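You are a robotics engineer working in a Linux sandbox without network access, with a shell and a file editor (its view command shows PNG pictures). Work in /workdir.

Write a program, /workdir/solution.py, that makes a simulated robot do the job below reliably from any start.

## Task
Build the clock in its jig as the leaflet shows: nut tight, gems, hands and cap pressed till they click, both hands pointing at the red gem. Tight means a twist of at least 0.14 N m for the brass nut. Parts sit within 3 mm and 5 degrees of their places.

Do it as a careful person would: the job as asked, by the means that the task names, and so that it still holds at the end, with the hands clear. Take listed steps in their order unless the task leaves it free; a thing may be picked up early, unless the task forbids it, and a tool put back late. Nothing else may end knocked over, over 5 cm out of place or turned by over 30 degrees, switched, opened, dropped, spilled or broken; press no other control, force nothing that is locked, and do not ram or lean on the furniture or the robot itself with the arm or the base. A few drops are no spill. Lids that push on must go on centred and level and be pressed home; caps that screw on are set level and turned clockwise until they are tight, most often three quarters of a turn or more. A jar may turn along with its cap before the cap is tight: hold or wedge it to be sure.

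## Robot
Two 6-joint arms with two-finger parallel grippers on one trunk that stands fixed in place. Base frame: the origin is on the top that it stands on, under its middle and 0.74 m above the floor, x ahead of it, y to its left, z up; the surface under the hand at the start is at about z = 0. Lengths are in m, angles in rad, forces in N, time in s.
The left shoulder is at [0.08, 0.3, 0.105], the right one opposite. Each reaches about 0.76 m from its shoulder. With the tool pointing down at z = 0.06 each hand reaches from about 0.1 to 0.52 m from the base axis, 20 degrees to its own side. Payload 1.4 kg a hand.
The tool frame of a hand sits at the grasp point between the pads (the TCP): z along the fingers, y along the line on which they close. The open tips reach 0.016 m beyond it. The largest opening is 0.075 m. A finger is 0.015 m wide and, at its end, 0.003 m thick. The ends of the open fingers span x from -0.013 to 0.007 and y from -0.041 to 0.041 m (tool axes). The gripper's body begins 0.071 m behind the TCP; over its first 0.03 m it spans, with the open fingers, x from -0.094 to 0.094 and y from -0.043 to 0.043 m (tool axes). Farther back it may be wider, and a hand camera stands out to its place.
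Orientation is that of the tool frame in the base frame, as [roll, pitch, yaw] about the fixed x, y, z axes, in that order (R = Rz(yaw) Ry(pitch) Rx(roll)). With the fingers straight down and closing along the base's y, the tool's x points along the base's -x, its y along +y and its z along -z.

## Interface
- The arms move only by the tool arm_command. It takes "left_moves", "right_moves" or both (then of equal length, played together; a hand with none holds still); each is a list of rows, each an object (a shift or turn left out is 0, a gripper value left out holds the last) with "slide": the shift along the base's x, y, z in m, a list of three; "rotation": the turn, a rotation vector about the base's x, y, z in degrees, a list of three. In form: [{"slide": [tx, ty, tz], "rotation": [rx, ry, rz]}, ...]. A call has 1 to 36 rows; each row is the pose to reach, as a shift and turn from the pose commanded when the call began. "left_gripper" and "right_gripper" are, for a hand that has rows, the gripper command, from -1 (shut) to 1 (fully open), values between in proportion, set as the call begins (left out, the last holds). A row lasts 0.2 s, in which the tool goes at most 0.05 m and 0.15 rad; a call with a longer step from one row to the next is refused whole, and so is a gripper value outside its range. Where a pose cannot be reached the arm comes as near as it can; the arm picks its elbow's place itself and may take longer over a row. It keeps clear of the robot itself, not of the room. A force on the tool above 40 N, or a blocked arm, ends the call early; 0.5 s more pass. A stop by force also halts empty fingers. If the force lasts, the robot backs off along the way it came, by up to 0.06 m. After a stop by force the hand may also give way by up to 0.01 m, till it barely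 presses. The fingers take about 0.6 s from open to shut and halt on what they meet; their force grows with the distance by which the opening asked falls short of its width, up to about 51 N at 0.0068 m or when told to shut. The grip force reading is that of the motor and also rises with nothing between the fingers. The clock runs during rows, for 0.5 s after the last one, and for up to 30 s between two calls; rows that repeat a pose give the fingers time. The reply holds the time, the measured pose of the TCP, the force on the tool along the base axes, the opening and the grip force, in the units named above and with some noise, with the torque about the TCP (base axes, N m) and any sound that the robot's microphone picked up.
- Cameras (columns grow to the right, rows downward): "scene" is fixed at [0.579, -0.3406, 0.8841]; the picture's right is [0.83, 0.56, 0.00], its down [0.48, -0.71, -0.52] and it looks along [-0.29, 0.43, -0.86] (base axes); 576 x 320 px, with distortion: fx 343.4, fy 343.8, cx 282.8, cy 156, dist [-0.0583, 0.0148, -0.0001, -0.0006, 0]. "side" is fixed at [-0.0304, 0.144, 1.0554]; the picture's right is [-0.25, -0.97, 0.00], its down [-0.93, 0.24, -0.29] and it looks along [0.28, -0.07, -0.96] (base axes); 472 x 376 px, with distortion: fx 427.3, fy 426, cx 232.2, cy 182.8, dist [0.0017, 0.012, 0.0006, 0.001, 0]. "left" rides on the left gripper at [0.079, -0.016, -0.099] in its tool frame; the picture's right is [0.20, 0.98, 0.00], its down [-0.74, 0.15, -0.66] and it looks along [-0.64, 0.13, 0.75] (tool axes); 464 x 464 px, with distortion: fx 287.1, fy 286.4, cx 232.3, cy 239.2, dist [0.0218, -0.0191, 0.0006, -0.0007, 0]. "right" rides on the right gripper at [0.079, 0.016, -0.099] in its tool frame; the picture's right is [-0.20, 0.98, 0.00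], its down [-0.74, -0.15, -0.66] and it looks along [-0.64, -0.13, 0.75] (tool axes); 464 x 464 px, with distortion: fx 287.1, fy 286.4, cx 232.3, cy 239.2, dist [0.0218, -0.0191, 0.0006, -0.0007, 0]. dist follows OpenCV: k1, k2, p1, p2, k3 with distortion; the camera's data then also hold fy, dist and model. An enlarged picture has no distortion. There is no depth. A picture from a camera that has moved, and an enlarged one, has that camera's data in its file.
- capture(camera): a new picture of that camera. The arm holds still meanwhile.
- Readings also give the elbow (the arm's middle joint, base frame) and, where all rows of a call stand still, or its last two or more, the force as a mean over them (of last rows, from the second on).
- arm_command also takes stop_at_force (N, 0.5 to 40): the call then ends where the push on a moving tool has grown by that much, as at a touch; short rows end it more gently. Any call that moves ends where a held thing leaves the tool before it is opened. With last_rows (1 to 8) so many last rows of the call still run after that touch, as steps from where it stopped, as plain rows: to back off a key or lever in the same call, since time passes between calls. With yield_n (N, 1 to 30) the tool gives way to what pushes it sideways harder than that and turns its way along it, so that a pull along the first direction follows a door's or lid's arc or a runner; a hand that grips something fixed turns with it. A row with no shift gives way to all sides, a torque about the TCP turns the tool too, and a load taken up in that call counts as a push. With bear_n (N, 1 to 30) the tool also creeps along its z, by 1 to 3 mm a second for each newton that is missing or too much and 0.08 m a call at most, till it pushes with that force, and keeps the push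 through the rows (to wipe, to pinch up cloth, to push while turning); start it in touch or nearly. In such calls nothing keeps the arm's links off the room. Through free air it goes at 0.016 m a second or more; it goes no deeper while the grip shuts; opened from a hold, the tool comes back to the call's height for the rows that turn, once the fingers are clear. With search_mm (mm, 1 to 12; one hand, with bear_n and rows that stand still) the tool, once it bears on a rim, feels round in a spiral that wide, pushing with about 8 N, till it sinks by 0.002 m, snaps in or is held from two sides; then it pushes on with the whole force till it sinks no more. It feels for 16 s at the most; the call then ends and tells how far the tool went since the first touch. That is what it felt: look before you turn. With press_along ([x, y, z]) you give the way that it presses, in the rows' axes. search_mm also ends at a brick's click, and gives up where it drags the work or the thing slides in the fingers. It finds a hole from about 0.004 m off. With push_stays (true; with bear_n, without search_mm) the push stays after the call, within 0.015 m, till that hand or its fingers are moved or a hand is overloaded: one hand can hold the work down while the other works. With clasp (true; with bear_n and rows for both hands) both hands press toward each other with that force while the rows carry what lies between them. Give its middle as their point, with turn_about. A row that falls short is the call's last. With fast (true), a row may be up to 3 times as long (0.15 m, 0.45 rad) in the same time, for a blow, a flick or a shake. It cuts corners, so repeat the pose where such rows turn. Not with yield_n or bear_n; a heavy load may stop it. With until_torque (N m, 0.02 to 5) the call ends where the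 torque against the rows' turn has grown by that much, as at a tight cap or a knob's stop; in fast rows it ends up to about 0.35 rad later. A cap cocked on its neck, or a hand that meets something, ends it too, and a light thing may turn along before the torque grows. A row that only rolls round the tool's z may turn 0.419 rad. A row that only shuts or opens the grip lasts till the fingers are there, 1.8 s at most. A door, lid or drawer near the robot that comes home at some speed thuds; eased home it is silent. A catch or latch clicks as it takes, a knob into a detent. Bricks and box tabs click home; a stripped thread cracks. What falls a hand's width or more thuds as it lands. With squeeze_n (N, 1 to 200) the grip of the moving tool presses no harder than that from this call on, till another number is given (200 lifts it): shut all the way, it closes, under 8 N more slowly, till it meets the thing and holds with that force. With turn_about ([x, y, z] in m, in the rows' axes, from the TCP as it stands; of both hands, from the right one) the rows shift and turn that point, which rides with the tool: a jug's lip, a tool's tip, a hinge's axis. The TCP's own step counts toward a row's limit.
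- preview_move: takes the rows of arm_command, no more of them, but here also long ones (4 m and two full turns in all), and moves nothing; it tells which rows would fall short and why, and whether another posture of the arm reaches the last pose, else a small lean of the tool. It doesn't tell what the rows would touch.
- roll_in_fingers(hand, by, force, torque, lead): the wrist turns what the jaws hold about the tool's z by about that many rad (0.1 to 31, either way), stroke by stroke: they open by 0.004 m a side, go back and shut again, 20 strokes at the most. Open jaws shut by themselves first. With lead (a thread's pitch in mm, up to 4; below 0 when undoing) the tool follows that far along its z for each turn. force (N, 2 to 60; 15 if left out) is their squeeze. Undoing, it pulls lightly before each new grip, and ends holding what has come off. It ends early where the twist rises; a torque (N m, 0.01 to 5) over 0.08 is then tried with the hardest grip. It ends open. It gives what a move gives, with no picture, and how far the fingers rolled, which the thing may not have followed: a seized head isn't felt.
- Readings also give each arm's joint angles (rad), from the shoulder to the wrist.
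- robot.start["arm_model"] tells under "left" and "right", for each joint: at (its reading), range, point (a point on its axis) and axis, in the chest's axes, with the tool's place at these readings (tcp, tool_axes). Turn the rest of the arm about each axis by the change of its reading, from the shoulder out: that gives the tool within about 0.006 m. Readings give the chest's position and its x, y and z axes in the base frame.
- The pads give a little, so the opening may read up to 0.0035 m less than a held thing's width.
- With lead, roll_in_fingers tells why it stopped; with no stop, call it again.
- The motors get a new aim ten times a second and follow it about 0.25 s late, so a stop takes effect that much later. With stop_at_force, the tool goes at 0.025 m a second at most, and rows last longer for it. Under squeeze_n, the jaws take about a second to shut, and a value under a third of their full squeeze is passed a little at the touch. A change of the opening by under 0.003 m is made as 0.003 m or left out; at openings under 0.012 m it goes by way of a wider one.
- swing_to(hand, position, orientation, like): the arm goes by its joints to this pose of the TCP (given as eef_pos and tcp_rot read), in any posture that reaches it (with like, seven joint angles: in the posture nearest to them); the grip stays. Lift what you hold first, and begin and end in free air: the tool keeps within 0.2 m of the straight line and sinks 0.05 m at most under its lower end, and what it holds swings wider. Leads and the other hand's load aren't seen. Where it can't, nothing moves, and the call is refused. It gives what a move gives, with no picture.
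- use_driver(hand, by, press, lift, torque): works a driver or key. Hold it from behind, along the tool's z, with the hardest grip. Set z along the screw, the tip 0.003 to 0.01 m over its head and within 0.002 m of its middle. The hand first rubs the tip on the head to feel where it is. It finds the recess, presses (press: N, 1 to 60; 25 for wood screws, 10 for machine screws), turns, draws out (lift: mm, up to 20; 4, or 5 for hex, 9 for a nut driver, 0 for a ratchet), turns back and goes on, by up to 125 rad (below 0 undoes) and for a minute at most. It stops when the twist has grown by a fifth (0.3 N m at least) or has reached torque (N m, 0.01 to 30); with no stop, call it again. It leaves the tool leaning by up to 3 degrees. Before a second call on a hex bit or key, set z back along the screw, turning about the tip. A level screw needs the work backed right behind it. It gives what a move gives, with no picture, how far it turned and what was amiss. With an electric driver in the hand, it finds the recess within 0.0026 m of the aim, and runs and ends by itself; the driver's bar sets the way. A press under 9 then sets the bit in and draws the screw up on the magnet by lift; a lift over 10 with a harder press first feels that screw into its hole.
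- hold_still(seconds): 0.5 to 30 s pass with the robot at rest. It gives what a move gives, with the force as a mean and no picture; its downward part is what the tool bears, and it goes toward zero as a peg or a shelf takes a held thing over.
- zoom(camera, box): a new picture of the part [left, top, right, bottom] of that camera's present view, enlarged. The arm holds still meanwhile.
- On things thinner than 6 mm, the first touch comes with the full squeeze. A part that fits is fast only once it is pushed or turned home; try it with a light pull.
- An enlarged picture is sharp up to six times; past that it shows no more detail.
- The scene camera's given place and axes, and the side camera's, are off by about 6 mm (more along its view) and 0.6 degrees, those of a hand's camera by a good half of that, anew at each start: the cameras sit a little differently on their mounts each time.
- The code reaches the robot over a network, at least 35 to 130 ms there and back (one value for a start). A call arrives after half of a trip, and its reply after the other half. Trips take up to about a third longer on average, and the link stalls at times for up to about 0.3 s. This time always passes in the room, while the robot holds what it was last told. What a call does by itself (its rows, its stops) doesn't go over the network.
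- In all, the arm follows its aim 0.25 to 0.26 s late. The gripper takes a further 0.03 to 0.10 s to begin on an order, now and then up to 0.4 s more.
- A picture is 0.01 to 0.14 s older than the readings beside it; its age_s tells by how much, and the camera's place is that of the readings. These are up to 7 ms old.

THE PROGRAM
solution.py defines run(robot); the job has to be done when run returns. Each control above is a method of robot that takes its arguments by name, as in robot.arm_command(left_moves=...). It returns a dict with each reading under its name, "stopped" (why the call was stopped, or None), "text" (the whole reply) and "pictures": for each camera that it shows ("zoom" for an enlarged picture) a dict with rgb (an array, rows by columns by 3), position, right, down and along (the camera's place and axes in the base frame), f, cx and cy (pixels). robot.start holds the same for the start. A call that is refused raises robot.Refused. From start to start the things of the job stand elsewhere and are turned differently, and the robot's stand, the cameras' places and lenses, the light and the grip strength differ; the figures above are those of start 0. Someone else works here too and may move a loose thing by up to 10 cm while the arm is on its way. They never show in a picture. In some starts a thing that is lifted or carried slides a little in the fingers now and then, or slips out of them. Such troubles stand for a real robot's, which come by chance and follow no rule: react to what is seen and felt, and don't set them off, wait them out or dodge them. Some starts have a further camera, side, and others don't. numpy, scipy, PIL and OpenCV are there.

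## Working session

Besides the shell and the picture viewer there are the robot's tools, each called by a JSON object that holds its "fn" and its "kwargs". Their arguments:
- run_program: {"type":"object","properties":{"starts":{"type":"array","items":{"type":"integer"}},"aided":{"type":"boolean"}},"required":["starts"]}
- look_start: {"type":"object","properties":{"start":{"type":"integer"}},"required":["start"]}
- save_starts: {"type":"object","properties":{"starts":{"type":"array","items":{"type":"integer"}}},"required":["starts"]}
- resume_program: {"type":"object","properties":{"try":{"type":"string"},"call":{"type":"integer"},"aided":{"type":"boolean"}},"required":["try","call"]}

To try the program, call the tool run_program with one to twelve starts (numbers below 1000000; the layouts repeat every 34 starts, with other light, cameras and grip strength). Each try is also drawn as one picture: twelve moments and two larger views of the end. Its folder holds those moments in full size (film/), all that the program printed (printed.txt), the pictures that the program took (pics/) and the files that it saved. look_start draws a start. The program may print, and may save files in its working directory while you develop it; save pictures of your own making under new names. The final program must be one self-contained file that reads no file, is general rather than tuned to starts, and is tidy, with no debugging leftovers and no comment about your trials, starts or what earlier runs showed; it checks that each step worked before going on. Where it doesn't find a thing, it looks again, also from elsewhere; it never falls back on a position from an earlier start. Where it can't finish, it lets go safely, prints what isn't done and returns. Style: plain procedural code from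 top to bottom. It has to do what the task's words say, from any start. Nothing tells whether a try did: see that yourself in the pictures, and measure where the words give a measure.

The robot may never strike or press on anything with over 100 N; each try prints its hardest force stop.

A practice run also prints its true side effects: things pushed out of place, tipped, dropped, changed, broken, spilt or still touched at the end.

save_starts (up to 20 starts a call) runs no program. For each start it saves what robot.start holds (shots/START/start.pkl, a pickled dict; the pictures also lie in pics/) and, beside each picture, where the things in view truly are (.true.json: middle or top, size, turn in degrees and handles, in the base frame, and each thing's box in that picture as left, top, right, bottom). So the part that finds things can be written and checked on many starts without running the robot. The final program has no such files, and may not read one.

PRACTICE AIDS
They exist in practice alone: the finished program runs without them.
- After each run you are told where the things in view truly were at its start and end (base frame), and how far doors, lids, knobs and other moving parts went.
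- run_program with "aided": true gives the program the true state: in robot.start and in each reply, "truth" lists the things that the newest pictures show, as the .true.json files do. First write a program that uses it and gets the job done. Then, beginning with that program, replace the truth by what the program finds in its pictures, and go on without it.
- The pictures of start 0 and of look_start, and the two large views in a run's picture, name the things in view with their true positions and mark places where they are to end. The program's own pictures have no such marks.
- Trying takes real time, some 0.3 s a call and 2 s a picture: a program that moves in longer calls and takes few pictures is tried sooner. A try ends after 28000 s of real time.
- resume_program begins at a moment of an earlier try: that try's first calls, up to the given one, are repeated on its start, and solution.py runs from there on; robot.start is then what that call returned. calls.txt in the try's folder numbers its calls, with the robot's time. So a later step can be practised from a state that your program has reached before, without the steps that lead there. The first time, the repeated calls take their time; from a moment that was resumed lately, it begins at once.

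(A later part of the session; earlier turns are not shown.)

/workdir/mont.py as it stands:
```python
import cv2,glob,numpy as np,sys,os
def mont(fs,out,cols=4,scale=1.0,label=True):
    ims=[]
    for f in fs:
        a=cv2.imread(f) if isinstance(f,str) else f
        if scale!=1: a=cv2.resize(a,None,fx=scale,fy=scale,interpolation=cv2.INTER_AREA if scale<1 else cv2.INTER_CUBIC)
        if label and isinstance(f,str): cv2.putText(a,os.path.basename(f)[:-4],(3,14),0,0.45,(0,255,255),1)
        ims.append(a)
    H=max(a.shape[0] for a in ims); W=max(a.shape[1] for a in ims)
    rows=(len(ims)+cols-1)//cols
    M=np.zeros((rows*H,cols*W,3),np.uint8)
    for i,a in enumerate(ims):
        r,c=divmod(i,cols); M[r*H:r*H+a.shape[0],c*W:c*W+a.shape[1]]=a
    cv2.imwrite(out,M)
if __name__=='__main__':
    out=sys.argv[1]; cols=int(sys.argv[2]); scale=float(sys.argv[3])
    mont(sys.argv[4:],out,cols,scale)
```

```bash
cd /workdir && cat src/72_install*  src/90_job* dev.py
```

```text
# ---------------------------------------------------------------- setting parts in

PUSH, SEARCH, TRIES, OVER_PIN = 28, 6, 5, 0.083
# Ever wider ways over a seat on which a part is rubbed to find its hole, in mm ahead and to the left.
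STROKES = ([], [(3.5, 0), (-3.5, 0)], [(3.5, 2), (-3.5, 2), (-3.5, -2), (3.5, -2)])
# The gap between the finger tips for pressing on a part, and the height of its top, in mm.
TOPS = {"rubber washer": (13, 4), "steel washer": (13, 2), "hour hand": (6, 8), "minute hand": (6, 8), "cap": (0, 12), **dict.fromkeys(GEMS, (0, 13.2))}

flaws = []


def move_jig(change):
    for thing in things:
        if thing.fixed:
            thing.T = change @ thing.T


def check_host(hand, host, least=0.2):
    """Takes the place of the base or the dial anew, as this hand's camera sees it from where it is."""
    view, shape = take(hand), SHAPES[host.kind]
    slack = [0.7 * DEG, 0.7 * DEG, 2 * DEG, 4 * MM, 4 * MM, 2.5 * MM]
    found = fit([view], shape, host.T, slack, 4 * MM)
    if found.quality < 0.5 or np.linalg.norm((found.T - host.T)[:3, 3]) > 3 * MM:
        starts = match(view, shape, [shifted(host.T, z * MM * UP) for z in (-4, 0, 4)], grid([0.014, 0.014, 0], 2 * MM), 2 * MM)
        found = max([found] + [fit([view], shape, T, slack, 2.5 * MM, expected=host.T) for _, T in starts[:2]], key=lambda found: found.quality)
    log("host", host.kind, "q", found.quality, dm(difference(found.T, host.T)))
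    if found.quality < least:
        raise Trouble(f"the {hand} camera does not show the {host.kind}")
    if host.fixed:
        move_jig(found.T @ inverse(host.T))
    host.T = found.T


def seat_of(step, height=0.0):
    return step.host.T @ step.spun @ pose(None, UP * height)


def offset_from_seat(held, step):
    return placed(inverse(seat_of(step)), (tool(held.hand) @ held.inside)[:3, 3])


def line_up(held, step):
    """Brings the part right over its seat, looking at both before each move."""
    for _ in range(4):
        check_host(held.hand, step.host)
        check_grip(held)
        if held.thing.kind not in POINTED:
            step.spun = step.spun @ level((0, 0, 0), yaw_of(inverse(seat_of(step)) @ held.thing.T))
        off, askew = offset_from_seat(held, step), np.linalg.norm(difference(held.thing.T, seat_of(step))[:3])
        log("off", off / MM, askew / DEG)
        lined_up = np.hypot(*off[:2]) < 3.5 * MM and askew < 3 * DEG
        settle(held.hand, seat_of(step, step.entry + (3 if lined_up else 8) * MM) @ inverse(held.inside), (0.9 if lined_up else 1.8) * MM, 2 * MM)
        log("settled", offset_from_seat(held, step) / MM)
        if lined_up:
            return
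    raise Trouble(f"the {held.thing.kind} could not be lined up")


def sink_to(held, step, height, force):
    """Lets the part down till it bears, feeling for the way if it does so too high."""
    for search in (None, None, SEARCH, None):
        press(held.hand, force, search)
        log("sunk to", offset_from_seat(held, step) / MM, reading[held.hand + "_contact_force"])
        if not still_held(held):
            break
        if offset_from_seat(held, step)[2] < height + 3.5 * MM:
            return
    raise Trouble(f"the {held.thing.kind} does not go down to its seat")


def clicked():
    return any("snap" in sound or "click" in sound for sound in sounds)


def lower_movement(held, step):
    sink_to(held, step, 0.0, 6)


def thread_on(held, step, height):
    """Lowers a ring over the shaft to this height, and looks that it hasn't caught on the way."""
    follow(held.hand, [seat_of(step, height) @ inverse(held.inside)], 0.004)
    check_grip(held)
    log("ring at", offset_from_seat(held, step) / MM, tilt_of(held.thing.T) / DEG)
    if np.hypot(*offset_from_seat(held, step)[:2]) > 4.5 * MM or tilt_of(held.thing.T) > 15 * DEG:
        raise Trouble(f"the {held.thing.kind} does not go over the shaft")


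def lower_washer(held, step):
    """From the top of the thread the washer slides down by itself."""
    thread_on(held, step, step.drop)


def lower_nut(held, step):
    thread_on(held, step, 0.014)
    sink_to(held, step, step.drop, 3)


def rub(held, step, stroke):
    """Slides the part along the stroke and to the middle of its seat, under a light push."""
    ahead = unit(-tool(held.hand)[:3, 0] * [1, 1, 0])
    off = (tool(held.hand) @ held.inside - seat_of(step))[:3, 3] * [1, 1, 0]
    if np.linalg.norm(off) > 7 * MM or not still_held(held):
        raise Trouble(f"the {held.thing.kind} has skidded off its seat")
    way = [np.eye(4)]
    for x, y in stroke + [(0, 0)] * 3:
        way += between(way[-1], pose(None, (x * ahead + y * np.cross(UP, ahead)) * MM - off), 1.2 * MM, 1)
    command(held.hand, [difference(T, way[0]) for T in way[1:]], bear_n=5, press_along=[0, 0, -1])
    log("rubbed to", offset_from_seat(held, step) / MM, reading[held.hand + "_contact_force"])


def press_in(held, step):
    """Presses the part till it clicks, rubbing it over its seat while it doesn't. One that is in without a click is left there."""
    hand, entered = held.hand, max(step.entry - 3.5 * MM, 7.5 * MM)
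    press(hand, 5)
    log("touched at", offset_from_seat(held, step) / MM, reading[hand + "_contact_force"])
    for stroke in STROKES:
        if stroke or np.hypot(*offset_from_seat(held, step)[:2]) > 0.9 * MM:
            rub(held, step, stroke)
        if not clicked() and offset_from_seat(held, step)[2] < entered:
            press(hand, PUSH)
            log("pressed to", offset_from_seat(held, step) / MM, reading[hand + "_contact_force"])
            press(hand, 1, rows=5)
            log("relaxed to", offset_from_seat(held, step) / MM, reading[hand + "_contact_force"])
        if clicked():
            return
    check_host(hand, step.host)
    check_grip(held)
    log("no click at", offset_from_seat(held, step) / MM)
    on_pin = step.entry > 0.01 and offset_from_seat(held, step)[2] < entered
    if np.linalg.norm(offset_from_seat(held, step) / ([3 * MM, 3 * MM, 1] if on_pin else [1.7 * MM, 1.7 * MM, 5 * MM])) > 1:
        rise(hand, 5 * MM)
        if not clicked():
            raise Trouble(f"the {held.thing.kind} does not find its way in")
        press(hand, 1)


def press_on_top(held, step, force):
    """Pushes the part down with the finger tips, which straddle the shaft where that stands out."""
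    hand, (gap, top) = held.hand, TOPS[held.thing.kind]
    R = tool(hand)[:3, :3]
    lowest = [np.clip(-60 * R[2, 0], -5, 5) * MM, 0, 0.016]
    set_gap(hand, gap * MM)
    for height, allowed in ((0.018, 2 * MM), (0.008, 0.8 * MM)):
        settle(hand, pose(R, seat_of(step, top * MM + height)[:3, 3] - R @ lowest), allowed, 2 * MM)
    press(hand, force)
    log("pressed on top", placed(inverse(seat_of(step)), placed(tool(hand), lowest)) / MM, reading[hand + "_contact_force"])
    press(hand, 1, rows=5)
    rise(hand, 0.03)
    set_gap(hand, open_gap(held.thing.kind))


def lie_on_seat(held, step):
    """Looks how the part lies, in the frame of its seat. None where it isn't about on the seat."""
    hand, kind = held.hand, held.thing.kind
    check_host(hand, step.host)
    view = close_up(hand, seat_of(step)[:3, 3], span_of(kind)[1] + 0.02)
    starts = [seat_of(step, height) for height in (0, 4 * MM)]
    if "hand" in kind:
        turned = [seat_of(step, height * MM) @ level((0, 0, 0), yaw * DEG) for height in (0, 4, 8) for yaw in range(0, 360, 8)]
        starts += [T for _, T in trace(view, kind, turned, 1.6 * MM)[:4]]
    found = max((fit_small(view, kind, T, [5 * DEG] * 3 + [2 * MM, 2 * MM, 3 * MM], 2 * MM) for T in starts), key=lambda found: found.quality)
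    lies = inverse(seat_of(step)) @ found.T
    log("lies", kind, lies, found.quality, found.score)
    return lies if found.quality > 0.45 and np.hypot(*lies[:2, 3]) < 4 * MM else None


def lies_home(held, step):
    lies = lie_on_seat(held, step)
    return lies is not None and abs(lies[2, 3]) < 5.5 * MM and tilt_of(lies) < 9 * DEG


def movement_is_in(held, step):
    """Looks from where the hand is, and in doubt from higher up on either side."""
    return lies_home(held, step) or any(look_from_above(held.hand, seat_of(step)[:3, 3], aside * DEG) and lies_home(held, step) for aside in (40, -40))


def washer_is_down(held, step):
    if lies_home(held, step):
        return True
    press_on_top(held, step, 3)
    return lies_home(held, step)


def nut_is_on(held, step):
    """Feels for the nut on the thread."""
    hand = held.hand
    settle(hand, seat_of(step, step.drop) @ inverse(held.inside), 2 * MM, 2 * MM)
    set_gap(hand, 0.0, 10)
    there = still_held(held)
    set_gap(hand, open_gap("nut"))
    rise(hand, 0.035)
    return there


def has_clicked(held, step):
    for _ in range(2):
        if not clicked() and lies_home(held, step):
            press_on_top(held, step, PUSH)
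    log("placed", lies_home(held, step))
    return clicked()


def turn_on_shaft(held, step, lies):
    """Pinches the hub of a clock hand above its blade and turns it toward its place."""
    hand, R = held.hand, held.inside[:3, :3].T
    grip = pose(R, [0, 0, max(lies[2, 3], 0) + 4.2 * MM] - R @ [0, 0, 0.016])
    first, last = (seat_of(step) @ level((0, 0, 0), np.clip(share * yaw_of(lies), -0.5, 0.5)) @ grip for share in (0.5, -0.5))
    set_gap(hand, open_gap(held.thing.kind))
    settle(hand, shifted(first, 0.012 * UP), 1.5 * MM, 3 * MM)
    settle(hand, first, 1 * MM, 0.9 * MM)
    set_gap(hand, 0.0, 15)
    follow(hand, [last])
    set_gap(hand, open_gap(held.thing.kind))
    rise(hand, 0.03)


def points_at_twelve(held, step):
    """Turns a clock hand that has not clicked yet to the red gem and presses it. After the click it no longer turns."""
    for tries in range(5):
        set_gap(held.hand, 0.05)
        lies = lie_on_seat(held, step)
        if clicked() and lies is not None and abs(yaw_of(lies)) > 5 * DEG:
            flaws.append(f"aiming the {held.thing.kind} at the red gem")
        if clicked() or lies is None:
            break
        if abs(yaw_of(lies)) > (2.5 + 0.5 * tries) * DEG:
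            turn_on_shaft(held, step, lies)
        else:
            press_on_top(held, step, PUSH)
    return clicked()


def set_in(held, step):
    """Takes the part to its seat, lets go and checks it. One that slips out over the seat may have dropped into it."""
    hand, thing = held.hand, held.thing
    way = way_to_set(hand, thing.kind, held.inside, step, room_around(all_but(thing)), 0.01)
    if way is None:
        raise Trouble(f"the {thing.kind} cannot reach its seat as it is held")
    step.spun = way.spun
    sounds.clear()
    reach_for(hand, shifted(way.T, (step.entry + 0.010) * UP))
    try:
        line_up(held, step)
        step.lower(held, step)
    except Trouble as trouble:
        log("TROUBLE in set_in", trouble, still_held(held))
        if still_held(held) and not clicked():
            raise
    let_go(held, max(OVER_PIN - placed(tool(hand), 0.016 * UP)[2], 0.0))
    thing.T = step.host.T @ way.seat
    if not step.is_home(held, step):
        look_for_fallen(thing)
        raise Trouble(f"the {thing.kind} is not home")
    thing.T, thing.fixed = step.host.T @ way.seat, True


def install(kind, step):
    """Sets a part of this kind in a free seat of the step, and tries again where that fails."""
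    for attempt in range(TRIES):
        try:
            if attempt:
                recover(keep=attempt % 2 == 1)
            return set_in(holding["left"] or holding["right"] or fetch(kind, step), step)
        except Trouble as trouble:
            print(f"{kind}: {trouble}")
            log("TROUBLE", kind, trouble)
    raise Trouble(f"the {kind} could not be set in")


# ---------------------------------------------------------------- the job

GEM_HOURS = {"red gem": (12,), "blue gem": (3, 6, 9), "green gem": (1, 4, 7, 10), "pink gem": (2, 5, 8, 11)}
JOB = ["movement", "rubber washer", "dial", "steel washer", "nut",
       *[kind for kind, hours in GEM_HOURS.items() for _ in hours], "hour hand", "minute hand", "cap"]
# On what a part goes, how it is lowered and checked, and in mm: how high its seat is on that, how far over the seat it enters, and is let go.
SEATS = {
    "movement": ("base", lower_movement, movement_is_in, 20, 20, 0),
    "rubber washer": ("base", lower_washer, washer_is_down, 36, 39, 21),
    "steel washer": ("dial", lower_washer, washer_is_down, 4, 31, 13),
    "nut": ("dial", lower_nut, nut_is_on, 6, 29, 6),
    **dict.fromkeys(GEM_HOURS, ("dial", press_in, has_clicked, 4, 4, 0)),
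    "hour hand": ("dial", press_in, points_at_twelve, 14, 20.5, 0),
    "minute hand": ("dial", press_in, points_at_twelve, 22, 12.5, 0),
    "cap": ("dial", press_in, has_clicked, 30, 4.5, 0),
}


def step_for(kind):
    host, lower, is_home, height, entry, drop = SEATS[kind]
    places = [turn(-UP * hour * np.pi / 6) @ [GEM_RING, 0, 0] for hour in GEM_HOURS[kind]] if kind in GEM_HOURS else [np.zeros(3)]
    seats = [level(place + height * MM * UP) for place in places]
    taken = [thing.T[:3, 3] for thing in all_of(kind) if thing.fixed]
    seats = [seat for seat in seats if all(np.linalg.norm((the(host).T @ seat)[:3, 3] - place) > 0.01 for place in taken)]
    return Record(host=the(host), seats=seats, entry=entry * MM, drop=drop * MM, lower=lower, is_home=is_home)


def do(item):
    if item == "dial":
        fit_dial()
    else:
        install(item, step_for(item))
    if item == "nut":
        checkpoint("nut on")
        tighten_nut()


def clear_hands():
    """Lays down what is still held and takes both hands away from the clock."""
    for hand in sorted(HANDS, key=lambda hand: (holding[hand] is None, hand == "left")):
        try:
            if tool(hand)[2, 3] < 0.1:
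                rise(hand, 0.04)
            if holding[hand] and still_held(holding[hand]):
                lay_down(holding[hand])
            park(hand)
        except Trouble as trouble:
            print(f"{hand} hand: {trouble}")


def run(given):
    global robot
    robot = given
    take_readings(robot.start)
    left_to_do = list(JOB)
    try:
        survey()
        checkpoint("survey")
        while left_to_do:
            do(left_to_do[0])
            checkpoint(left_to_do[0])
            left_to_do.pop(0)
    except Trouble as trouble:
        print(f"Stopped, because {trouble}.")
        log("STOPPED", trouble)
    clear_hands()
    print("Not done: " + ", ".join(flaws + left_to_do) if flaws + left_to_do else "The clock is built.")
import pickle, time, base64, zlib, traceback
LOG=open('log.txt','w'); REC=open('rec.pkl','wb'); CALLS=[0]; T0=time.time(); T1=[]
def fmt(x):
    if isinstance(x,np.ndarray): return np.round(x,1).tolist() if x.ndim==1 else where(x)
    return round(float(x),2) if isinstance(x,(float,np.floating)) else x
def where(T): return '(%.1f %.1f %.1f y%.1f t%.1f)'%(*T[:3,3]/MM,yaw_of(T)/DEG,tilt_of(T)/DEG)
def log(*a): print('[%d %ds]'%(CALLS[0],time.time()-T0),*[fmt(x) for x in a],file=LOG,flush=True)
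def dm(d): return 'r%s s%s'%(np.round(d[:3]/DEG,1).tolist(),np.round(d[3:]/MM,1).tolist())
def slim(r): return {**r,'pictures':{k:{**p,'rgb':None} for k,p in r.get('pictures',{}).items()}}
plain_call=call
def call(control,**a):
    if CALLS[0]==0 and REC.tell()==0: pickle.dump(robot.start,REC)
    CALLS[0]+=1
    if not T1: T1.append(time.time())
    if time.time()-T1[0]>globals().get('LIMIT',4200): log('TIMEOUT'); raise SystemError('out of real time')
    try: r=plain_call(control,**a)
    except Trouble as e:
        pickle.dump((control,a,str(e)),REC); REC.flush(); log('REFUSED',e); raise
    pickle.dump((control,a,slim(r)),REC); REC.flush()
    extra={k:v for k,v in r.items() if 'cx and cy' not in k and not k.startswith(HANDS+('chest',)) and k not in('text','clock','pictures','truth','arm_model','taken') and v is not None}
    for k in r:
        if 'out of reach' in k: extra[k[:20]]=str(r[k])[-70:]
    if extra: log('  >',control,{k:v for k,v in a.items() if 'moves' not in k},extra)
    return r
STATE=('things','fixes','arm_error','mount_error','mount_given','table_colour','opening','lenses','reading','read_pose','trim','holding','fallen','NAME')
NAME={}
def checkpoint(name):
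    log('CHECKPOINT',name); NAME['n']=name if name!='resumed' else NAME.get('n'); pickle.dump({k:globals()[k] for k in STATE},open('state_%d.pkl'%CALLS[0],'wb'))
def resume(r):
    global robot
    robot=r; log('start keys',[k for k in r.start if not k.startswith(HANDS)],r.start.get('clock'))
    st=pickle.loads(zlib.decompress(base64.b64decode(BLOB)))
    key=min(st,key=lambda k:abs(k-r.start.get('clock',k))); s=st[key]
    for k,v in s.items(): globals()[k]=v
    for t in things: t.tried=getattr(t,'tried',[])
    take_readings(r.start); checkpoint('resumed')
def go_on(r):
    resume(r); todo=list(JOB); the('base').fixed=True
    for t in things:
        if t.fixed and t.kind in todo: todo.remove(t.kind)
    try:
        if NAME.get('n')=='nut on': tighten_nut(); checkpoint('nut')
        while todo and todo[0] not in globals().get('UNTIL',()):
            if todo[0] not in globals().get('SKIP',()): do(todo[0]); checkpoint(todo[0])
            todo.pop(0)
    except Trouble as e: log('STOPPED',e); print('stopped',e)
    clear_hands(); print('not done',todo)
```

```bash
cd /workdir && cat src/75_dial* src/80_nut*; cat vis.py lg.sh m1.py res.py
```

```text
# ---------------------------------------------------------------- the dial: pinched at its rim by the left hand, watched by the right

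RIM_GAP, RIM_BITE, RIM_CLEAR = 0.022, 0.011, -0.014


def rim_grasp(angle, slant, pitch, bite=RIM_BITE):
    """A pose of the tool in the dial's frame: at this angle round the rim, slanted from the radius and pitched down, camera up."""
    R = turn(UP * (angle + slant + np.pi)) @ turn([0, pitch, 0]) @ np.array([[0.0, 0, 1], [-1, 0, 0], [0, -1, 0]])
    return pose(R, turn(UP * angle) @ [DIAL_RADIUS - bite, 0, 2 * MM] - 0.014 * R[:, 2])


def ways_to_pinch(D, slant, angles, pitches, gap, heights, lift):
    """For the dial at D: the costs, angles and pitches of the grasps that can be reached, left, and lifted."""
    ways = []
    for angle in np.array(angles) * DEG:
        for pitch in np.array(pitches) * DEG:
            poses = [D @ rim_grasp(angle, slant, pitch, bite) for bite in (RIM_BITE, RIM_CLEAR)]
            room = min(joints_for("left", shifted(T, height * UP))[1] for T in poses for height in (0, lift))
            if room > 0.04 and all(clearance(heights, placed(T, gripper_points(gap)[1])) > 2 * MM for T in poses):
                ways.append((4 * max(0.22 - room, 0) + pitch, angle, pitch))
    return ways


def plan_dial(dial, seat):
    """How to pinch the dial where it lies and at its seat, so that little is left to turn."""
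    heights, plans = height_map([thing for thing in things if thing is not dial], 4 * MM), []
    for slant in np.arange(-20, 71, 10) * DEG:
        picks = ways_to_pinch(dial.T, slant, range(0, 360, 5), (16, 20, 24), RIM_GAP, heights, 0.06)
        sets = ways_to_pinch(shifted(seat, 4 * MM * UP), slant, range(60, 300, 5), (6, 8, 10, 13), 0.012, heights, 0.06)
        plans += [(pick[0] + 2 * put[0] + 0.15 * abs(slant) + 0.3 * abs(wrap(pick[1] - put[1])) + 0.3 * abs(np.sin(2 * put[1])), slant, pick[1:], put[1:])
                  for pick in picks for put in sets]
    if not plans:
        raise Trouble("the dial lies where it cannot be gripped")
    return min(plans)[1:]


def watch(kind, T, reach, turns=(-6, -3, 0, 3, 6)):
    """Where the right camera shows the base or the dial, which is about at T."""
    view, slack = close_up("right", T[:3, 3], 0.135), [4 * DEG] * 3 + [0.01] * 3
    starts = [T @ level((0, 0, 0), a * DEG) for a in turns]
    ranked = match(view, SHAPES[kind], starts, grid([reach, reach, 0], reach / 4) @ view.T[:3, :3].T, reach / 4)
    found = max((fit([view], SHAPES[kind], start, slack, 4 * MM) for start in (T, ranked[0][1], ranked[1][1])), key=lambda found: found.quality)
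    righted = twelve_o_clock(view, found.T) if kind == "dial" else None
    if righted is not None:
        found = fit([view], SHAPES[kind], righted, slack, 2 * MM)
    log("watch", kind, found.quality, found.T, dm(difference(found.T, T)), righted is not None)
    if found.quality < 0.25:
        raise Trouble(f"the {kind} is not where it should be")
    return found.T


def post_watcher(seat):
    """Sets the right camera to watch the seat."""
    T = viewpoint("right", seat[:3, 3], room_around(things + [Record(kind="dial", T=shifted(seat, 0.1 * UP))]), 0.33)
    if T is None:
        raise Trouble("there is no place from which to watch the jig")
    park("left")
    travel("right", T)


def pinch_dial(seat):
    """Takes the dial up. Returns how it is held, with the grasps in which it was taken and is to be laid on the seat."""
    set_gap("left", RIM_GAP)
    for _ in range(3):
        dial = the("dial")
        slant, (angle, pitch), (last_angle, last_pitch) = plan_dial(dial, seat)
        log("dial plan", slant / DEG, angle / DEG, pitch / DEG, last_angle / DEG, last_pitch / DEG)
        before = rim_grasp(angle, slant, pitch, RIM_CLEAR)
        travel("left", shifted(dial.T @ before, 0.05 * UP))
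        try:
            check_host("left", dial, 0.28)
        except Trouble:
            look_for(dial, 1.0)
            post_watcher(seat)
            continue
        follow("left", [dial.T @ before], 0.012)
        settle("left", dial.T @ before, 1.5 * MM, 2 * MM)
        check_host("left", dial)
        settle("left", dial.T @ rim_grasp(angle, slant, pitch), 1.2 * MM, 1.5 * MM)
        set_gap("left", 0.0, 12)
        follow("left", [shifted(dial.T @ rim_grasp(angle, slant, pitch), 0.07 * UP)], 0.008)
        set_gap("left", 0.0)
        log("dial gap", gap_of("left") / MM)
        if gap_of("left") > 0.7 * MM:
            note("pedestal", flat_at(dial.T, 0))
            return Record(hand="left", thing=dial, inside=inverse(rim_grasp(angle, slant, 0)),
                          first=(dial.T, angle, slant, pitch), last=(seat, last_angle, slant, last_pitch))
        set_gap("left", RIM_GAP)
    raise Trouble("the dial could not be gripped")


def dial_over(held, place, height):
    """The pose of the tool that holds the dial's middle this high over the place."""
    R = (place[0] @ rim_grasp(*place[1:]))[:3, :3]
    return pose(R, place[0][:3, 3] + height * UP - R @ held.inside[:3, 3])


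def release_dial(held, place):
    """Lets the dial down on its far edge, opens, follows its near edge down and draws away."""
    follow("left", [dial_over(held, place, 0.010)], 0.004)
    held.thing.T = level(place[0][:3, 3], yaw_of(tool("left") @ held.inside))
    set_gap("left", 0.010)
    under, clear = (shifted(place[0] @ rim_grasp(*place[1:], bite), 4 * MM * UP) for bite in (RIM_BITE, RIM_CLEAR))
    follow("left", [under], 0.005)
    follow("left", [clear, shifted(clear, 0.06 * UP)], 0.008)


def lay_dial(seat, correction):
    """Lowers the dial over the movement's thread, turned as it comes. Where that fails it goes back to where it lay."""
    held = pinch_dial(seat)
    try:
        travel("left", dial_over(held, held.last, 0.055), held)
        for height in (0.045, 0.042, 0.028, 0.018):
            held.thing.T = correction @ watch("dial", inverse(correction) @ tool("left") @ held.inside, 0.012)
            held.inside = inverse(tool("left")) @ held.thing.T
            log("dial off", placed(inverse(seat), held.thing.T[:3, 3]) / MM, tilt_of(held.thing.T) / DEG)
            settle("left", dial_over(held, held.last, height), 0.8 * MM, 2 * MM)
    except Trouble:
        follow("left", [dial_over(held, held.last, 0.06)], 0.008)
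        travel("left", dial_over(held, held.first, 0.07), held)
        settle("left", dial_over(held, held.first, 0.035), 2 * MM, 2 * MM)
        release_dial(held, held.first)
        raise
    release_dial(held, held.last)


def turn_dial(seat, correction):
    """Strokes the dial's rim with the shut fingers till the peg drops into its hole."""
    dial, ended = the("dial"), None

    def at_rim(angle, radius, height=-4 * MM):
        return seat @ level((0, 0, 0), angle) @ pose(hand_turn(-np.pi / 2), [radius, 0, height + 0.016])

    set_gap("left", 0.0)
    for _ in range(12):
        dial.T = correction @ watch("dial", inverse(correction) @ flat_at(dial.T, seat[2, 3] + 2 * MM), 0.008, range(-15, 15, 3))
        lies = inverse(seat) @ dial.T
        log("dial lies", lies)
        if np.linalg.norm(lies[:3, 3]) > 9 * MM:
            raise Trouble("the dial is not on the movement's thread")
        if abs(yaw_of(lies)) < 3.5 * DEG and tilt_of(lies) + lies[2, 3] / PEG_RADIUS < 3.3 * DEG:
            rise("left", 0.04)
            dial.T, dial.fixed = seat.copy(), True
            return
        sweep = -np.sign(yaw_of(lies)) * min(1.1 * abs(yaw_of(lies)) + 6 * DEG, 56 * DEG)
        arc = np.pi / 2 + sweep * np.linspace(-0.5, 0.5, 4 + int(abs(sweep) / (4 * DEG)))
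        if ended is None:
            travel("left", at_rim(arc[0], 0.112, 0.03))
        else:
            follow("left", [at_rim(a, 0.112) for a in np.linspace(ended, arc[0], 4)])
        settle("left", at_rim(arc[0], 0.110), 2 * MM, 1.5 * MM)
        follow("left", [at_rim(a, 0.104) for a in [arc[0]] * 5 + list(arc)], bear_n=3, press_along=[0, -1, 0])
        log("stroked", inverse(seat) @ tool("left"), reading["left_contact_force"])
        ended = arc[-1]
        follow("left", [at_rim(ended, 0.112)], 0.006)
        dial.T = dial.T @ level((0, 0, 0), np.sign(sweep) * min(0.9 * abs(sweep), abs(yaw_of(lies))))
    raise Trouble("the dial does not drop onto its peg")


def fit_dial():
    seat = the("base").T @ level(BASE_TOP * UP)
    post_watcher(seat)
    correction = the("base").T @ inverse(watch("base", the("base").T, 0.012))
    for _ in range(3):
        try:
            if np.linalg.norm((the("dial").T - seat)[:3, 3]) > 9 * MM:
                lay_dial(seat, correction)
                checkpoint("dial on")
            return turn_dial(seat, correction)
        except Trouble as trouble:
            print(f"dial: {trouble}")
            log("TROUBLE", "dial", trouble)
            rise("left", 0.03)
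    raise Trouble("the dial could not be set in")


# ---------------------------------------------------------------- the nut

NUT_GAP, SNUG, TIGHT = 0.036, 0.1, 0.22


def over_nut(angle, height=0.0):
    axis = placed(the("dial").T, [0, 0, 0.0245 + height])
    return pose(hand_turn(bearing_of("left", axis) + angle * DEG), axis)


def nut_stroke(snug):
    """Turns the nut on by one stroke of the wrist. Returns the degrees turned, and whether the twist stopped it."""
    def present_angle():
        return wrap(yaw_of(inverse(over_nut(0)) @ tool("left"))) / -DEG

    first, last, pace = (80, -40, 5) if snug else (105, -105, 7)
    follow("left", [over_nut(a) for a in np.linspace(present_angle(), first, 2 + int(abs(first - present_angle()) / 20))], fast=True)
    settle("left", over_nut(first), 1.5 * MM, 2 * MM)
    set_gap("left", 0.0, 200 if snug else 20)
    if not -4 * MM < gap_of("left") - width_of("nut") < 2 * MM:
        raise Trouble("the nut is not between the fingers")
    reply = follow("left", [over_nut(a) for a in np.arange(first - pace, last - 1, -pace)], until_torque=TIGHT if snug else SNUG)
    turned = first - present_angle()
    log("nut turned", turned, reply["stopped"], reading["left_contact_force"], reading["left_wrist_torque"])
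    set_gap("left", NUT_GAP)
    return turned, "torque" in str(reply["stopped"])


def tighten_nut():
    """Runs the nut down stroke by stroke, and once it is snug turns it on with the hardest grip till it is tight."""
    total, snug, in_place = 0.0, False, False
    set_gap("left", NUT_GAP)
    for _ in range(22):
        try:
            if not in_place:
                reach_for("left", over_nut(0, 0.035))
                check_host("left", the("dial"))
                settle("left", over_nut(0, 0.022), 1.5 * MM, 4 * MM)
                follow("left", [over_nut(0)], 0.008)
            turned, stopped = nut_stroke(snug)
        except Trouble as trouble:
            print(f"nut: {trouble}")
            log("TROUBLE", "nut", trouble)
            set_gap("left", NUT_GAP)
            rise("left", 0.035)
            in_place = False
            continue
        total, in_place = total + turned, True
        if snug and stopped and total > 4 * 360:
            rise("left", 0.04)
            return
        snug = stopped
    raise Trouble("the nut does not get tight")
# offline helpers: from vis import *
import glob,pickle,sys,time
exec(''.join(open(f).read() for f in sorted(glob.glob('/workdir/src/*.py'))))
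from mont import mont
np.set_printoptions(precision=2,suppress=True,linewidth=170)
def begin(start):
    take_readings(start)
    for h in HANDS:
        if h in start['pictures']:
            mount_given[h]=inverse(read_pose[h])@camera_pose(start['pictures'][h]); f=view_of(h,start['pictures'][h]); lenses[h]=Record(K=f.K,dist=f.dist,size=np.array(f.rgb.shape[1::-1]))
def draw(view,items,scale=1,crop=None,flip=True):
    im=cv2.resize(view.raw[:,:,::-1].astype(np.uint8),None,fx=scale,fy=scale,interpolation=cv2.INTER_CUBIC); allp=[]
    for shape,T in items:
        P,N,C=outline_of(view,shape,T,600); P=P[in_sight(view,P)]
        uv=(project(view,P)+.5)*scale-.5; allp.append(uv)
        for u in uv: cv2.circle(im,tuple(np.round(u*16).astype(int)),8,(0,255,0),-1,cv2.LINE_AA,4)
    if crop and allp and len(np.concatenate(allp)):
        a=np.concatenate(allp); c=(a.min(0)+a.max(0))/2; r=int(np.ptp(a,axis=0).max()/2*1.25+8)
        im=cv2.resize(cv2.getRectSubPix(im,(2*r,2*r),tuple(map(float,c))),(crop,crop),interpolation=cv2.INTER_AREA)
    return im[::-1,::-1].copy() if flip else im
def text(im,s):
    cv2.putText(im,str(s),(3,13),0,.45,(0,0,0),3); cv2.putText(im,str(s),(3,13),0,.45,(0,255,255),1); return im
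NAME={}
def log(*a): pass
def dm(d): return 'r%s s%s'%(np.round(d[:3]/DEG,1).tolist(),np.round(d[3:]/MM,1).tolist())
def where(T): return '(%.1f %.1f %.1f y%.1f t%.1f)'%(*T[:3,3]/MM,yaw_of(T)/DEG,tilt_of(T)/DEG)
from replay import Replay
def state(run,n=None):
    """loads the last checkpoint at or before call n; returns the Replay"""
    R=Replay(run); begin(R.start); fs=sorted((int(f.split('_')[-1][:-4]),f) for f in glob.glob(R.dir+'/state_*.pkl'))
    fs=[f for k,f in fs if n is None or k<=n]
    if fs:
        for k,v in pickle.load(open(fs[-1],'rb')).items():
            g=globals().get(k,{})
            if isinstance(g,list): g[:]=v
            else: g.update(v)
    return R
def view_at(R,n):
    for c in R.calls[max(n-12,0):n]:
        if isinstance(c[2],dict): take_readings(c[2])
    r=R.reply(n)
    return view_of(R.calls[n-1][1]['camera'],list(r['pictures'].values())[0])
def pictures_of(R): return [i+1 for i in sorted(R.pic)]
import json
def truth_list(s): return list({(t['name'],tuple(t['centre'])):t for f in glob.glob(f'/workdir/shots/{int(s)%34}/pics/*.true.json') for t in json.load(open(f))['things']}.values())
def truth(s): return {t['name']:t for t in truth_list(s)}
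#!/bin/bash
# lg.sh run from to [width]: log lines between two call numbers
awk -v a=$2 -v b=$3 '{n=substr($1,2)+0; if(n>=a&&n<=b) print}' runs/$1/log.txt | sed "s/; the commanded pose is now the measured one//g; s/, 'stopped in row [0-9]* ([a-z]* hand)': '[^']*'//; s/'press_along': \[0, 0, -1\]//; s/, /,/g" | cut -c1-${4:-170}
# m1.py run "[calls]" [size] [cols]: raw pictures
from vis import *
R=state(sys.argv[1]); ims=[]; sz=int(sys.argv[3]) if len(sys.argv)>3 else 320
for n in eval(sys.argv[2],{'P':pictures_of(R)}):
    v=view_at(R,n); ims.append(text(cv2.resize(draw(v,[]),(sz,sz),interpolation=cv2.INTER_AREA),f'{n} {v.camera[0]}'))
mont(ims,'v/a.png',int(sys.argv[4]) if len(sys.argv)>4 else 5)
# res.py run:call [run:call ...] -> blob.py with the checkpoints, keyed by clock
from vis import *
import zlib,base64
out={}
for a in sys.argv[1:]:
    run,n=a.split(':'); n=int(n); R=state(run,n)
    for c in R.calls[:n]:
        if isinstance(c[2],dict): take_readings(c[2])
    clock=[c[2]['clock'] for c in R.calls[:n] if isinstance(c[2],dict) and 'clock' in c[2]][-1]
    out[clock]=pickle.loads(pickle.dumps({k:globals()[k] for k in ('things','arm_error','mount_error','mount_given','table_colour','opening','lenses','reading','read_pose','trim','holding','fallen','NAME')}))
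    print(a,'-> call',len(open(R.dir+'/calls.txt').readlines())-len(R.calls)+n,clock,[(t.kind,t.fixed) for t in things if t.fixed])
open('blob.py','w').write('BLOB=%r\n'%base64.b64encode(zlib.compress(pickle.dumps(out))))
```

```bash
cd /workdir && for d in runs/033_start*; do echo "== $d: $(tail -1 $d/log.txt | cut -c1-100)"; grep -E "TROUBLE|STOPPED" $d/log.txt | cut -c1-130 | head -24; done
```

```text
== runs/033_start10: [1299 4201s] TIMEOUT
[841 3050s] TROUBLE blue gem the blue gem could not be gripped
== runs/033_start14: [1526 4201s] TIMEOUT
[460 1719s] TROUBLE blue gem something is in the way of the left hand
[480 1734s] TROUBLE blue gem something is in the way of the left hand
[1274 3613s] TROUBLE pink gem no pink gem was found
[1497 4144s] TROUBLE pink gem no pink gem was found
== runs/033_start15: [444 1650s] ANOMALY sunk
== runs/033_start16: [364 1499s] ANOMALY sunk
[56 313s] TROUBLE movement stopped in row 12 (left hand): the held thing left the tool; the commanded pose is now the measured one
[191 622s] TROUBLE in set_in the nut does not go over the shaft True
[191 622s] TROUBLE nut the nut does not go over the shaft
== runs/033_start17: [1563 4200s] TIMEOUT
[271 1262s] TROUBLE in set_in the red gem does not find its way in True
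[271 1262s] TROUBLE red gem the red gem does not find its way in
[1129 3225s] TROUBLE green gem the green gem could not be gripped
== runs/033_start25: [1185 3637s] ANOMALY sunk
[55 351s] TROUBLE movement something is in the way of the left hand
[59 358s] TROUBLE movement something is in the way of the left hand
[63 371s] TROUBLE movement something is in the way of the left hand
[86 410s] TROUBLE in set_in the left hand does not get to its aim True
[86 410s] TROUBLE movement the left hand does not get to its aim
[405 1510s] TROUBLE in set_in the red gem does not find its way in True
[405 1510s] TROUBLE red gem the red gem does not find its way in
[422 1604s] TROUBLE in set_in the red gem does not find its way in True
[422 1604s] TROUBLE red gem the red gem does not find its way in
[459 1724s] TROUBLE in set_in the red gem does not find its way in True
[459 1724s] TROUBLE red gem the red gem does not find its way in
[532 1937s] TROUBLE in set_in the blue gem does not find its way in True
[532 1937s] TROUBLE blue gem the blue gem does not find its way in
[625 2232s] TROUBLE in set_in the green gem does not find its way in True
[625 2232s] TROUBLE green gem the green gem does not find its way in
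[655 2303s] TROUBLE green gem stopped in row 10 (right hand): the held thing left the tool; the commanded pose is now the measured
[975 3149s] TROUBLE green gem the green gem could not be gripped
[1008 3241s] TROUBLE green gem something is in the way of the right hand
[1009 3243s] TROUBLE green gem the gem cannot reach its seat as it is held
[1177 3626s] TROUBLE green gem something is in the way of the left hand
[1177 3626s] STOPPED the green gem could not be set in
== runs/033_start28: [523 1724s] ANOMALY sunk
== runs/033_start3: [592 1987s] ANOMALY sunk
[57 327s] TROUBLE looking the left hand does not get to its aim
== runs/033_start30: [1132 4200s] TIMEOUT
[543 1988s] TROUBLE pink gem stopped in row 5 (left hand): the held thing left the tool; the commanded pose is now the measured on
[850 3189s] TROUBLE pink gem no pink gem was found
[1054 3920s] TROUBLE looking the right hand does not get to its aim
[1075 3988s] TROUBLE pink gem no pink gem was found
== runs/033_start31: [787 2473s] ANOMALY sunk
[52 317s] TROUBLE looking the left hand does not get to its aim
== runs/033_start4: [788 2834s] CHECKPOINT cap
== runs/033_start9: [1122 3832s] ANOMALY sunk
[293 1358s] TROUBLE in set_in the red gem does not find its way in True
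[293 1358s] TROUBLE red gem the red gem does not find its way in
[315 1459s] TROUBLE in set_in the red gem does not find its way in True
[315 1459s] TROUBLE red gem the red gem does not find its way in
[403 1671s] TROUBLE blue gem the blue gem cannot reach its seat as it is held
[404 1673s] TROUBLE blue gem the blue gem cannot reach its seat as it is held
[510 2043s] TROUBLE in set_in the green gem does not find its way in True
[510 2043s] TROUBLE green gem the green gem does not find its way in
[530 2150s] TROUBLE in set_in the green gem does not find its way in True
[530 2150s] TROUBLE green gem the green gem does not find its way in
[707 2769s] TROUBLE in set_in the green gem does not find its way in True
[707 2769s] TROUBLE green gem the green gem does not find its way in
[808 3092s] TROUBLE in set_in the pink gem does not find its way in True
[808 3092s] TROUBLE pink gem the pink gem does not find its way in
[826 3204s] TROUBLE in set_in the pink gem does not find its way in True
[826 3204s] TROUBLE pink gem the pink gem does not find its way in
[870 3333s] TROUBLE in set_in the pink gem does not find its way in True
[870 3333s] TROUBLE pink gem the pink gem does not find its way in
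[888 3419s] TROUBLE in set_in the pink gem does not find its way in True
[888 3419s] TROUBLE pink gem the pink gem does not find its way in
```

```bash
cd /workdir && ./lg.sh 033_start9 268 340 150
```

```text
[268 1239s] in hand red gem q 0.72 s 0.61 r[2.7,0.4,-0.6] s[1.0,-0.0,-1.9] [1.9,0.2,13.5]
[271 1247s] host dial q 0.61 r[0.1,-0.1,-1.6] s[0.1,0.4,-0.2]
[272 1247s] in hand red gem q 0.7 s 0.59 r[0.8,-3.0,-0.2] s[0.1,-0.1,-0.5] [2.2,0.2,13.0]
[272 1247s] off [2.0,-0.6,14.4] 3.53
[274 1250s] settled [-0.0,-1.4,12.8]
[275 1251s] host dial q 0.6 r[0.1,0.0,0.3] s[0.2,0.1,0.4]
[276 1251s] in hand red gem q 0.71 s 0.57 r[-0.9,-0.2,0.3] s[0.1,0.0,-0.2] [2.2,0.1,12.8]
[276 1251s] off [-0.3,-1.6,12.9] 1.0
[280 1263s] settled [-0.2,-0.8,7.1]
[281 1273s] touched at [-0.6,-1.6,5.9] [1.4,-0.4,3.6]
[282 1279s] rubbed to [0.7,-1.2,5.6] [1.9,-1.0,5.7]
[283 1287s] pressed to [-0.5,0.8,0.4] [-0.3,-0.9,28.1]
[284 1293s] relaxed to [0.5,-1.6,5.7] [-3.7,1.0,-0.8]
[285 1304s] rubbed to [-0.5,-1.5,4.9] [-0.7,0.5,5.5]
[286 1313s] pressed to [-0.6,1.1,-0.4] [-1.0,0.2,28.4]
[287 1319s] relaxed to [0.1,-1.6,5.4] [-3.4,1.6,0.5]
[288 1340s] rubbed to [0.0,-1.2,5.5] [0.4,-0.1,3.3]
[289 1348s] pressed to [-1.1,1.2,-0.3] [0.7,-0.5,27.5]
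[290 1353s] relaxed to [-0.4,-0.6,5.3] [-3.7,1.4,-1.5]
[291 1354s] host dial q 0.6 r[-0.1,0.1,-0.0] s[0.9,0.5,-0.3]
[292 1355s] in hand red gem q 0.74 s 0.6 r[-1.5,0.3,0.2] s[-0.2,0.1,-0.1] [2.1,0.1,12.7]
[292 1355s] no click at [-1.2,1.5,6.1]
[293 1358s] TROUBLE in set_in the red gem does not find its way in True
[293 1358s] TROUBLE red gem the red gem does not find its way in
[296 1363s] host dial q 0.54 r[-0.1,-0.0,0.0] s[-0.6,-0.9,-0.0]
[297 1363s] in hand red gem q 0.76 s 0.67 r[-0.6,2.7,0.2] s[0.2,0.0,0.0] [2.1,0.1,12.8]
[297 1363s] off [1.1,3.4,15.5] 3.33
[299 1366s] settled [0.3,-0.9,11.5]
[300 1367s] host dial q 0.59 r[-0.2,-0.0,0.0] s[1.0,0.5,0.7]
[301 1368s] in hand red gem q 0.74 s 0.66 r[-0.0,0.3,0.0] s[-0.0,-0.0,0.1] [2.0,0.1,12.9]
[301 1368s] off [-0.5,-1.5,10.8] 0.41
[303 1373s] settled [-0.2,-0.5,8.5]
[304 1380s] touched at [0.0,-0.3,4.5] [-0.3,0.4,5.4]
[305 1388s] pressed to [-1.1,1.6,-0.5] [-1.7,-0.1,27.1]
[306 1395s] relaxed to [0.5,-1.2,4.9] [-3.8,1.8,0.1]
[307 1406s] rubbed to [0.3,-1.0,4.7] [-0.2,-0.9,6.6]
[308 1414s] pressed to [-0.4,1.3,-0.7] [-1.5,0.8,26.9]
[309 1421s] relaxed to [0.7,-1.0,4.9] [-4.0,1.3,1.1]
[310 1440s] rubbed to [-0.1,-1.3,4.9] [-1.0,0.8,1.9]
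[311 1449s] pressed to [-1.1,1.2,-1.1] [-1.8,-0.1,25.8]
[312 1455s] relaxed to [0.1,-1.1,5.0] [-2.8,2.0,-0.5]
[313 1456s] host dial q 0.61 r[0.2,0.2,-0.1] s[0.1,0.3,-0.5]
[314 1457s] in hand red gem q 0.8 s 0.64 r[-0.3,0.5,0.0] s[0.1,-0.0,-0.1] [2.1,0.0,12.8]
[314 1457s] no click at [0.5,-1.4,5.8]
[315 1459s] TROUBLE in set_in the red gem does not find its way in True
[315 1459s] TROUBLE red gem the red gem does not find its way in
[316 1461s] lay (274.5 -78.5 33.0 y119.6 t169.5) (274.7 -78.7 16.0 y10.3 t0.4)
[319 1466s] in hand red gem q 0.75 s 0.61 r[-0.0,-0.5,0.0] s[0.0,0.0,-0.1] [2.1,0.1,12.7]
[321 1471s] laid r[-0.2,-0.1,0.0] s[0.6,-0.3,0.9] (275.3 -79.0 17.1 y10.4 t0.5) [1.0,-2.3,9.0]
[324 1475s] inspect left red gem (276.5 -79.2 18.4 y3.8 t1.5) q 0.65 s 0.82 moved [1.1,-0.2,1.3] sunk -2.33
[324 1475s] RESULT red gem (276.5 -79.2 16.0 y3.8 t1.5) None
[324 1476s] plan red gem (276.5 -79.2 16.0 y3.8 t1.5) left (275.5 -78.1 35.2 y126.2 t168.5) lean 10.0 direct True rough False -0.07 gap 31.0
[327 1480s] inspect left red gem (275.6 -79.1 16.8 y1.4 t1.4) q 0.73 s 0.81 moved [-0.9,0.1,0.8] sunk -0.78
[332 1485s] arrived True r[0.1,-0.0,0.2] s[-0.5,0.6,0.3]
[333 1487s] gap red gem 7 15.4
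[334 1489s] gap red gem 200 14.6
[336 1491s] in hand red gem q 0.78 s 0.67 r[1.4,0.7,-0.0] s[0.5,-0.0,0.4] [2.8,0.1,15.1]
[339 1497s] host dial q 0.58 r[-0.0,-0.2,-0.1] s[-1.1,-1.1,-0.2]
[340 1498s] in hand red gem q 0.68 s 0.62 r[1.0,-3.0,-0.2] s[-0.3,-0.1,0.1] [2.7,0.1,15.2]
[340 1498s] off [0.5,2.0,13.9] 2.64
```

```bash
cd /workdir && cat g2.py; cat replay.py; ./lg.sh 033_start9 340 362 150
```

```text
from vis import *
run=sys.argv[1]; a,b=int(sys.argv[2]),int(sys.argv[3]); R=state(run,a)
for c in R.calls[:a-1]:
    if isinstance(c[2],dict): take_readings(c[2])
for k in range(a,b+1):
    c=R.calls[k-1]
    if not isinstance(c[2],dict): print(k,c); continue
    take_readings(c[2])
    if c[0]=='arm_command':
        h='left' if 'left_moves' in c[1] else 'right'; rows=c[1][h+'_moves']
        print(k,h[0],len(rows),(np.array(rows[-1]['slide'])/MM).round(1),{x:y for x,y in c[1].items() if 'moves' not in x and x!='press_along'},where(tool(h)),c[2][h+'_contact_force'],c[2][h+'_wrist_torque'],round(gap_of(h)/MM,1),c[2].get('heard') or '',(c[2]['stopped'] or '')[:60])
    else: print(k,c[0])
# offline replay of a recorded try: from replay import *; R=Replay('009_start0'); G=R.load(); G['run'](R)
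import pickle,glob,os,sys,cv2,numpy as np,re
np.set_printoptions(precision=2,suppress=True,linewidth=170)
class Ended(BaseException): pass
class Replay:
    class Refused(Exception): pass
    def __init__(s,run,stop=None):
        s.dir='/workdir/runs/'+run; f=open(s.dir+'/rec.pkl','rb'); s.start=pickle.load(f); s.calls=[]; s.stop=stop
        try:
            while 1: s.calls.append(pickle.load(f))
        except EOFError: pass
        pics=sorted((p for p in glob.glob(s.dir+'/pics/*.png') if not os.path.basename(p).startswith('000')),key=lambda p:int(os.path.basename(p).split('_')[0]))
        idx=[i for i,c in enumerate(s.calls) if isinstance(c[2],dict) and c[2]['pictures']]
        s.pic=dict(zip(idx[::-1],pics[::-1])); s.i=0
    def reply(s,n):
        r=s.calls[n-1][2]
        if isinstance(r,str): raise s.Refused(r)
        return {**r,'pictures':{k:{**p,'rgb':cv2.imread(s.pic[n-1])[:,:,::-1].copy()} for k,p in r['pictures'].items()}}
    def __getattr__(s,name):
        def f(**a):
            if s.i>=len(s.calls) or s.i==s.stop: raise Ended('end')
            if s.calls[s.i][0]!=name: raise Ended(f'call {s.i+1}: {name} for {s.calls[s.i][0]}')
            s.i+=1; return s.reply(s.i)
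        return f
def play(run,stop=None,source=None):
    """runs the recorded program (or source) up to call stop; returns its globals and the locals of the frames"""
    R=Replay(run,stop); os.makedirs('/tmp/rp',exist_ok=True); os.chdir('/tmp/rp'); G={'__name__':'sol'}
    src=source or R.dir+'/solution.py'; exec(compile(open(src).read(),src,'exec'),G); L={}
    try: G['run'](R)
    except Ended as e:
        print('ended:',e); tb=e.__traceback__
        while tb: L[tb.tb_frame.f_code.co_name]=dict(tb.tb_frame.f_locals); tb=tb.tb_next
    os.chdir('/workdir'); return R,G,L
[340 1498s] in hand red gem q 0.68 s 0.62 r[1.0,-3.0,-0.2] s[-0.3,-0.1,0.1] [2.7,0.1,15.2]
[340 1498s] off [0.5,2.0,13.9] 2.64
[342 1504s] settled [0.0,1.0,7.0]
[343 1513s] touched at [-0.3,2.1,3.3] [-2.3,1.7,4.3]
[344 1518s] rubbed to [-0.6,2.0,2.9] [-1.9,1.4,7.4]
[345 1527s]   > arm_command {'bear_n': 28,} {'heard': 'snap'}
[345 1527s] pressed to [-1.6,4.5,-2.5] [0.5,0.5,27.9]
[346 1532s] relaxed to [-0.7,1.9,2.4] [-4.2,1.4,-1.0]
[349 1537s] host dial q 0.54 r[0.1,0.2,0.6] s[-1.8,1.0,0.9]
[350 1537s] lies red gem (-0.4 0.4 1.7 y-2.9 t0.2) 0.6 0.73
[350 1537s] placed True
[350 1537s] CHECKPOINT red gem
[353 1541s] plan blue gem (286.4 -243.7 4.0 y2.6 t0.1) right (285.5 -244.0 23.2 y-160.4 t170.1) lean 10.0 direct True rough False 0.24 gap 31.0
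[356 1551s] inspect right blue gem (286.5 -240.4 4.6 y-11.5 t0.4) q 0.65 s 0.76 moved [0.1,3.3,0.6] sunk -0.6
[357 1552s] things 25
[361 1557s] arrived True r[-0.1,-0.1,-0.3] s[0.1,-0.4,0.8]
[362 1559s] gap blue gem 7 15.4
```

```bash
cd /workdir && python3 m1.py 033_start9 "[275,276,291,292,313,314]" 400 3
```

```text
(no output)
```

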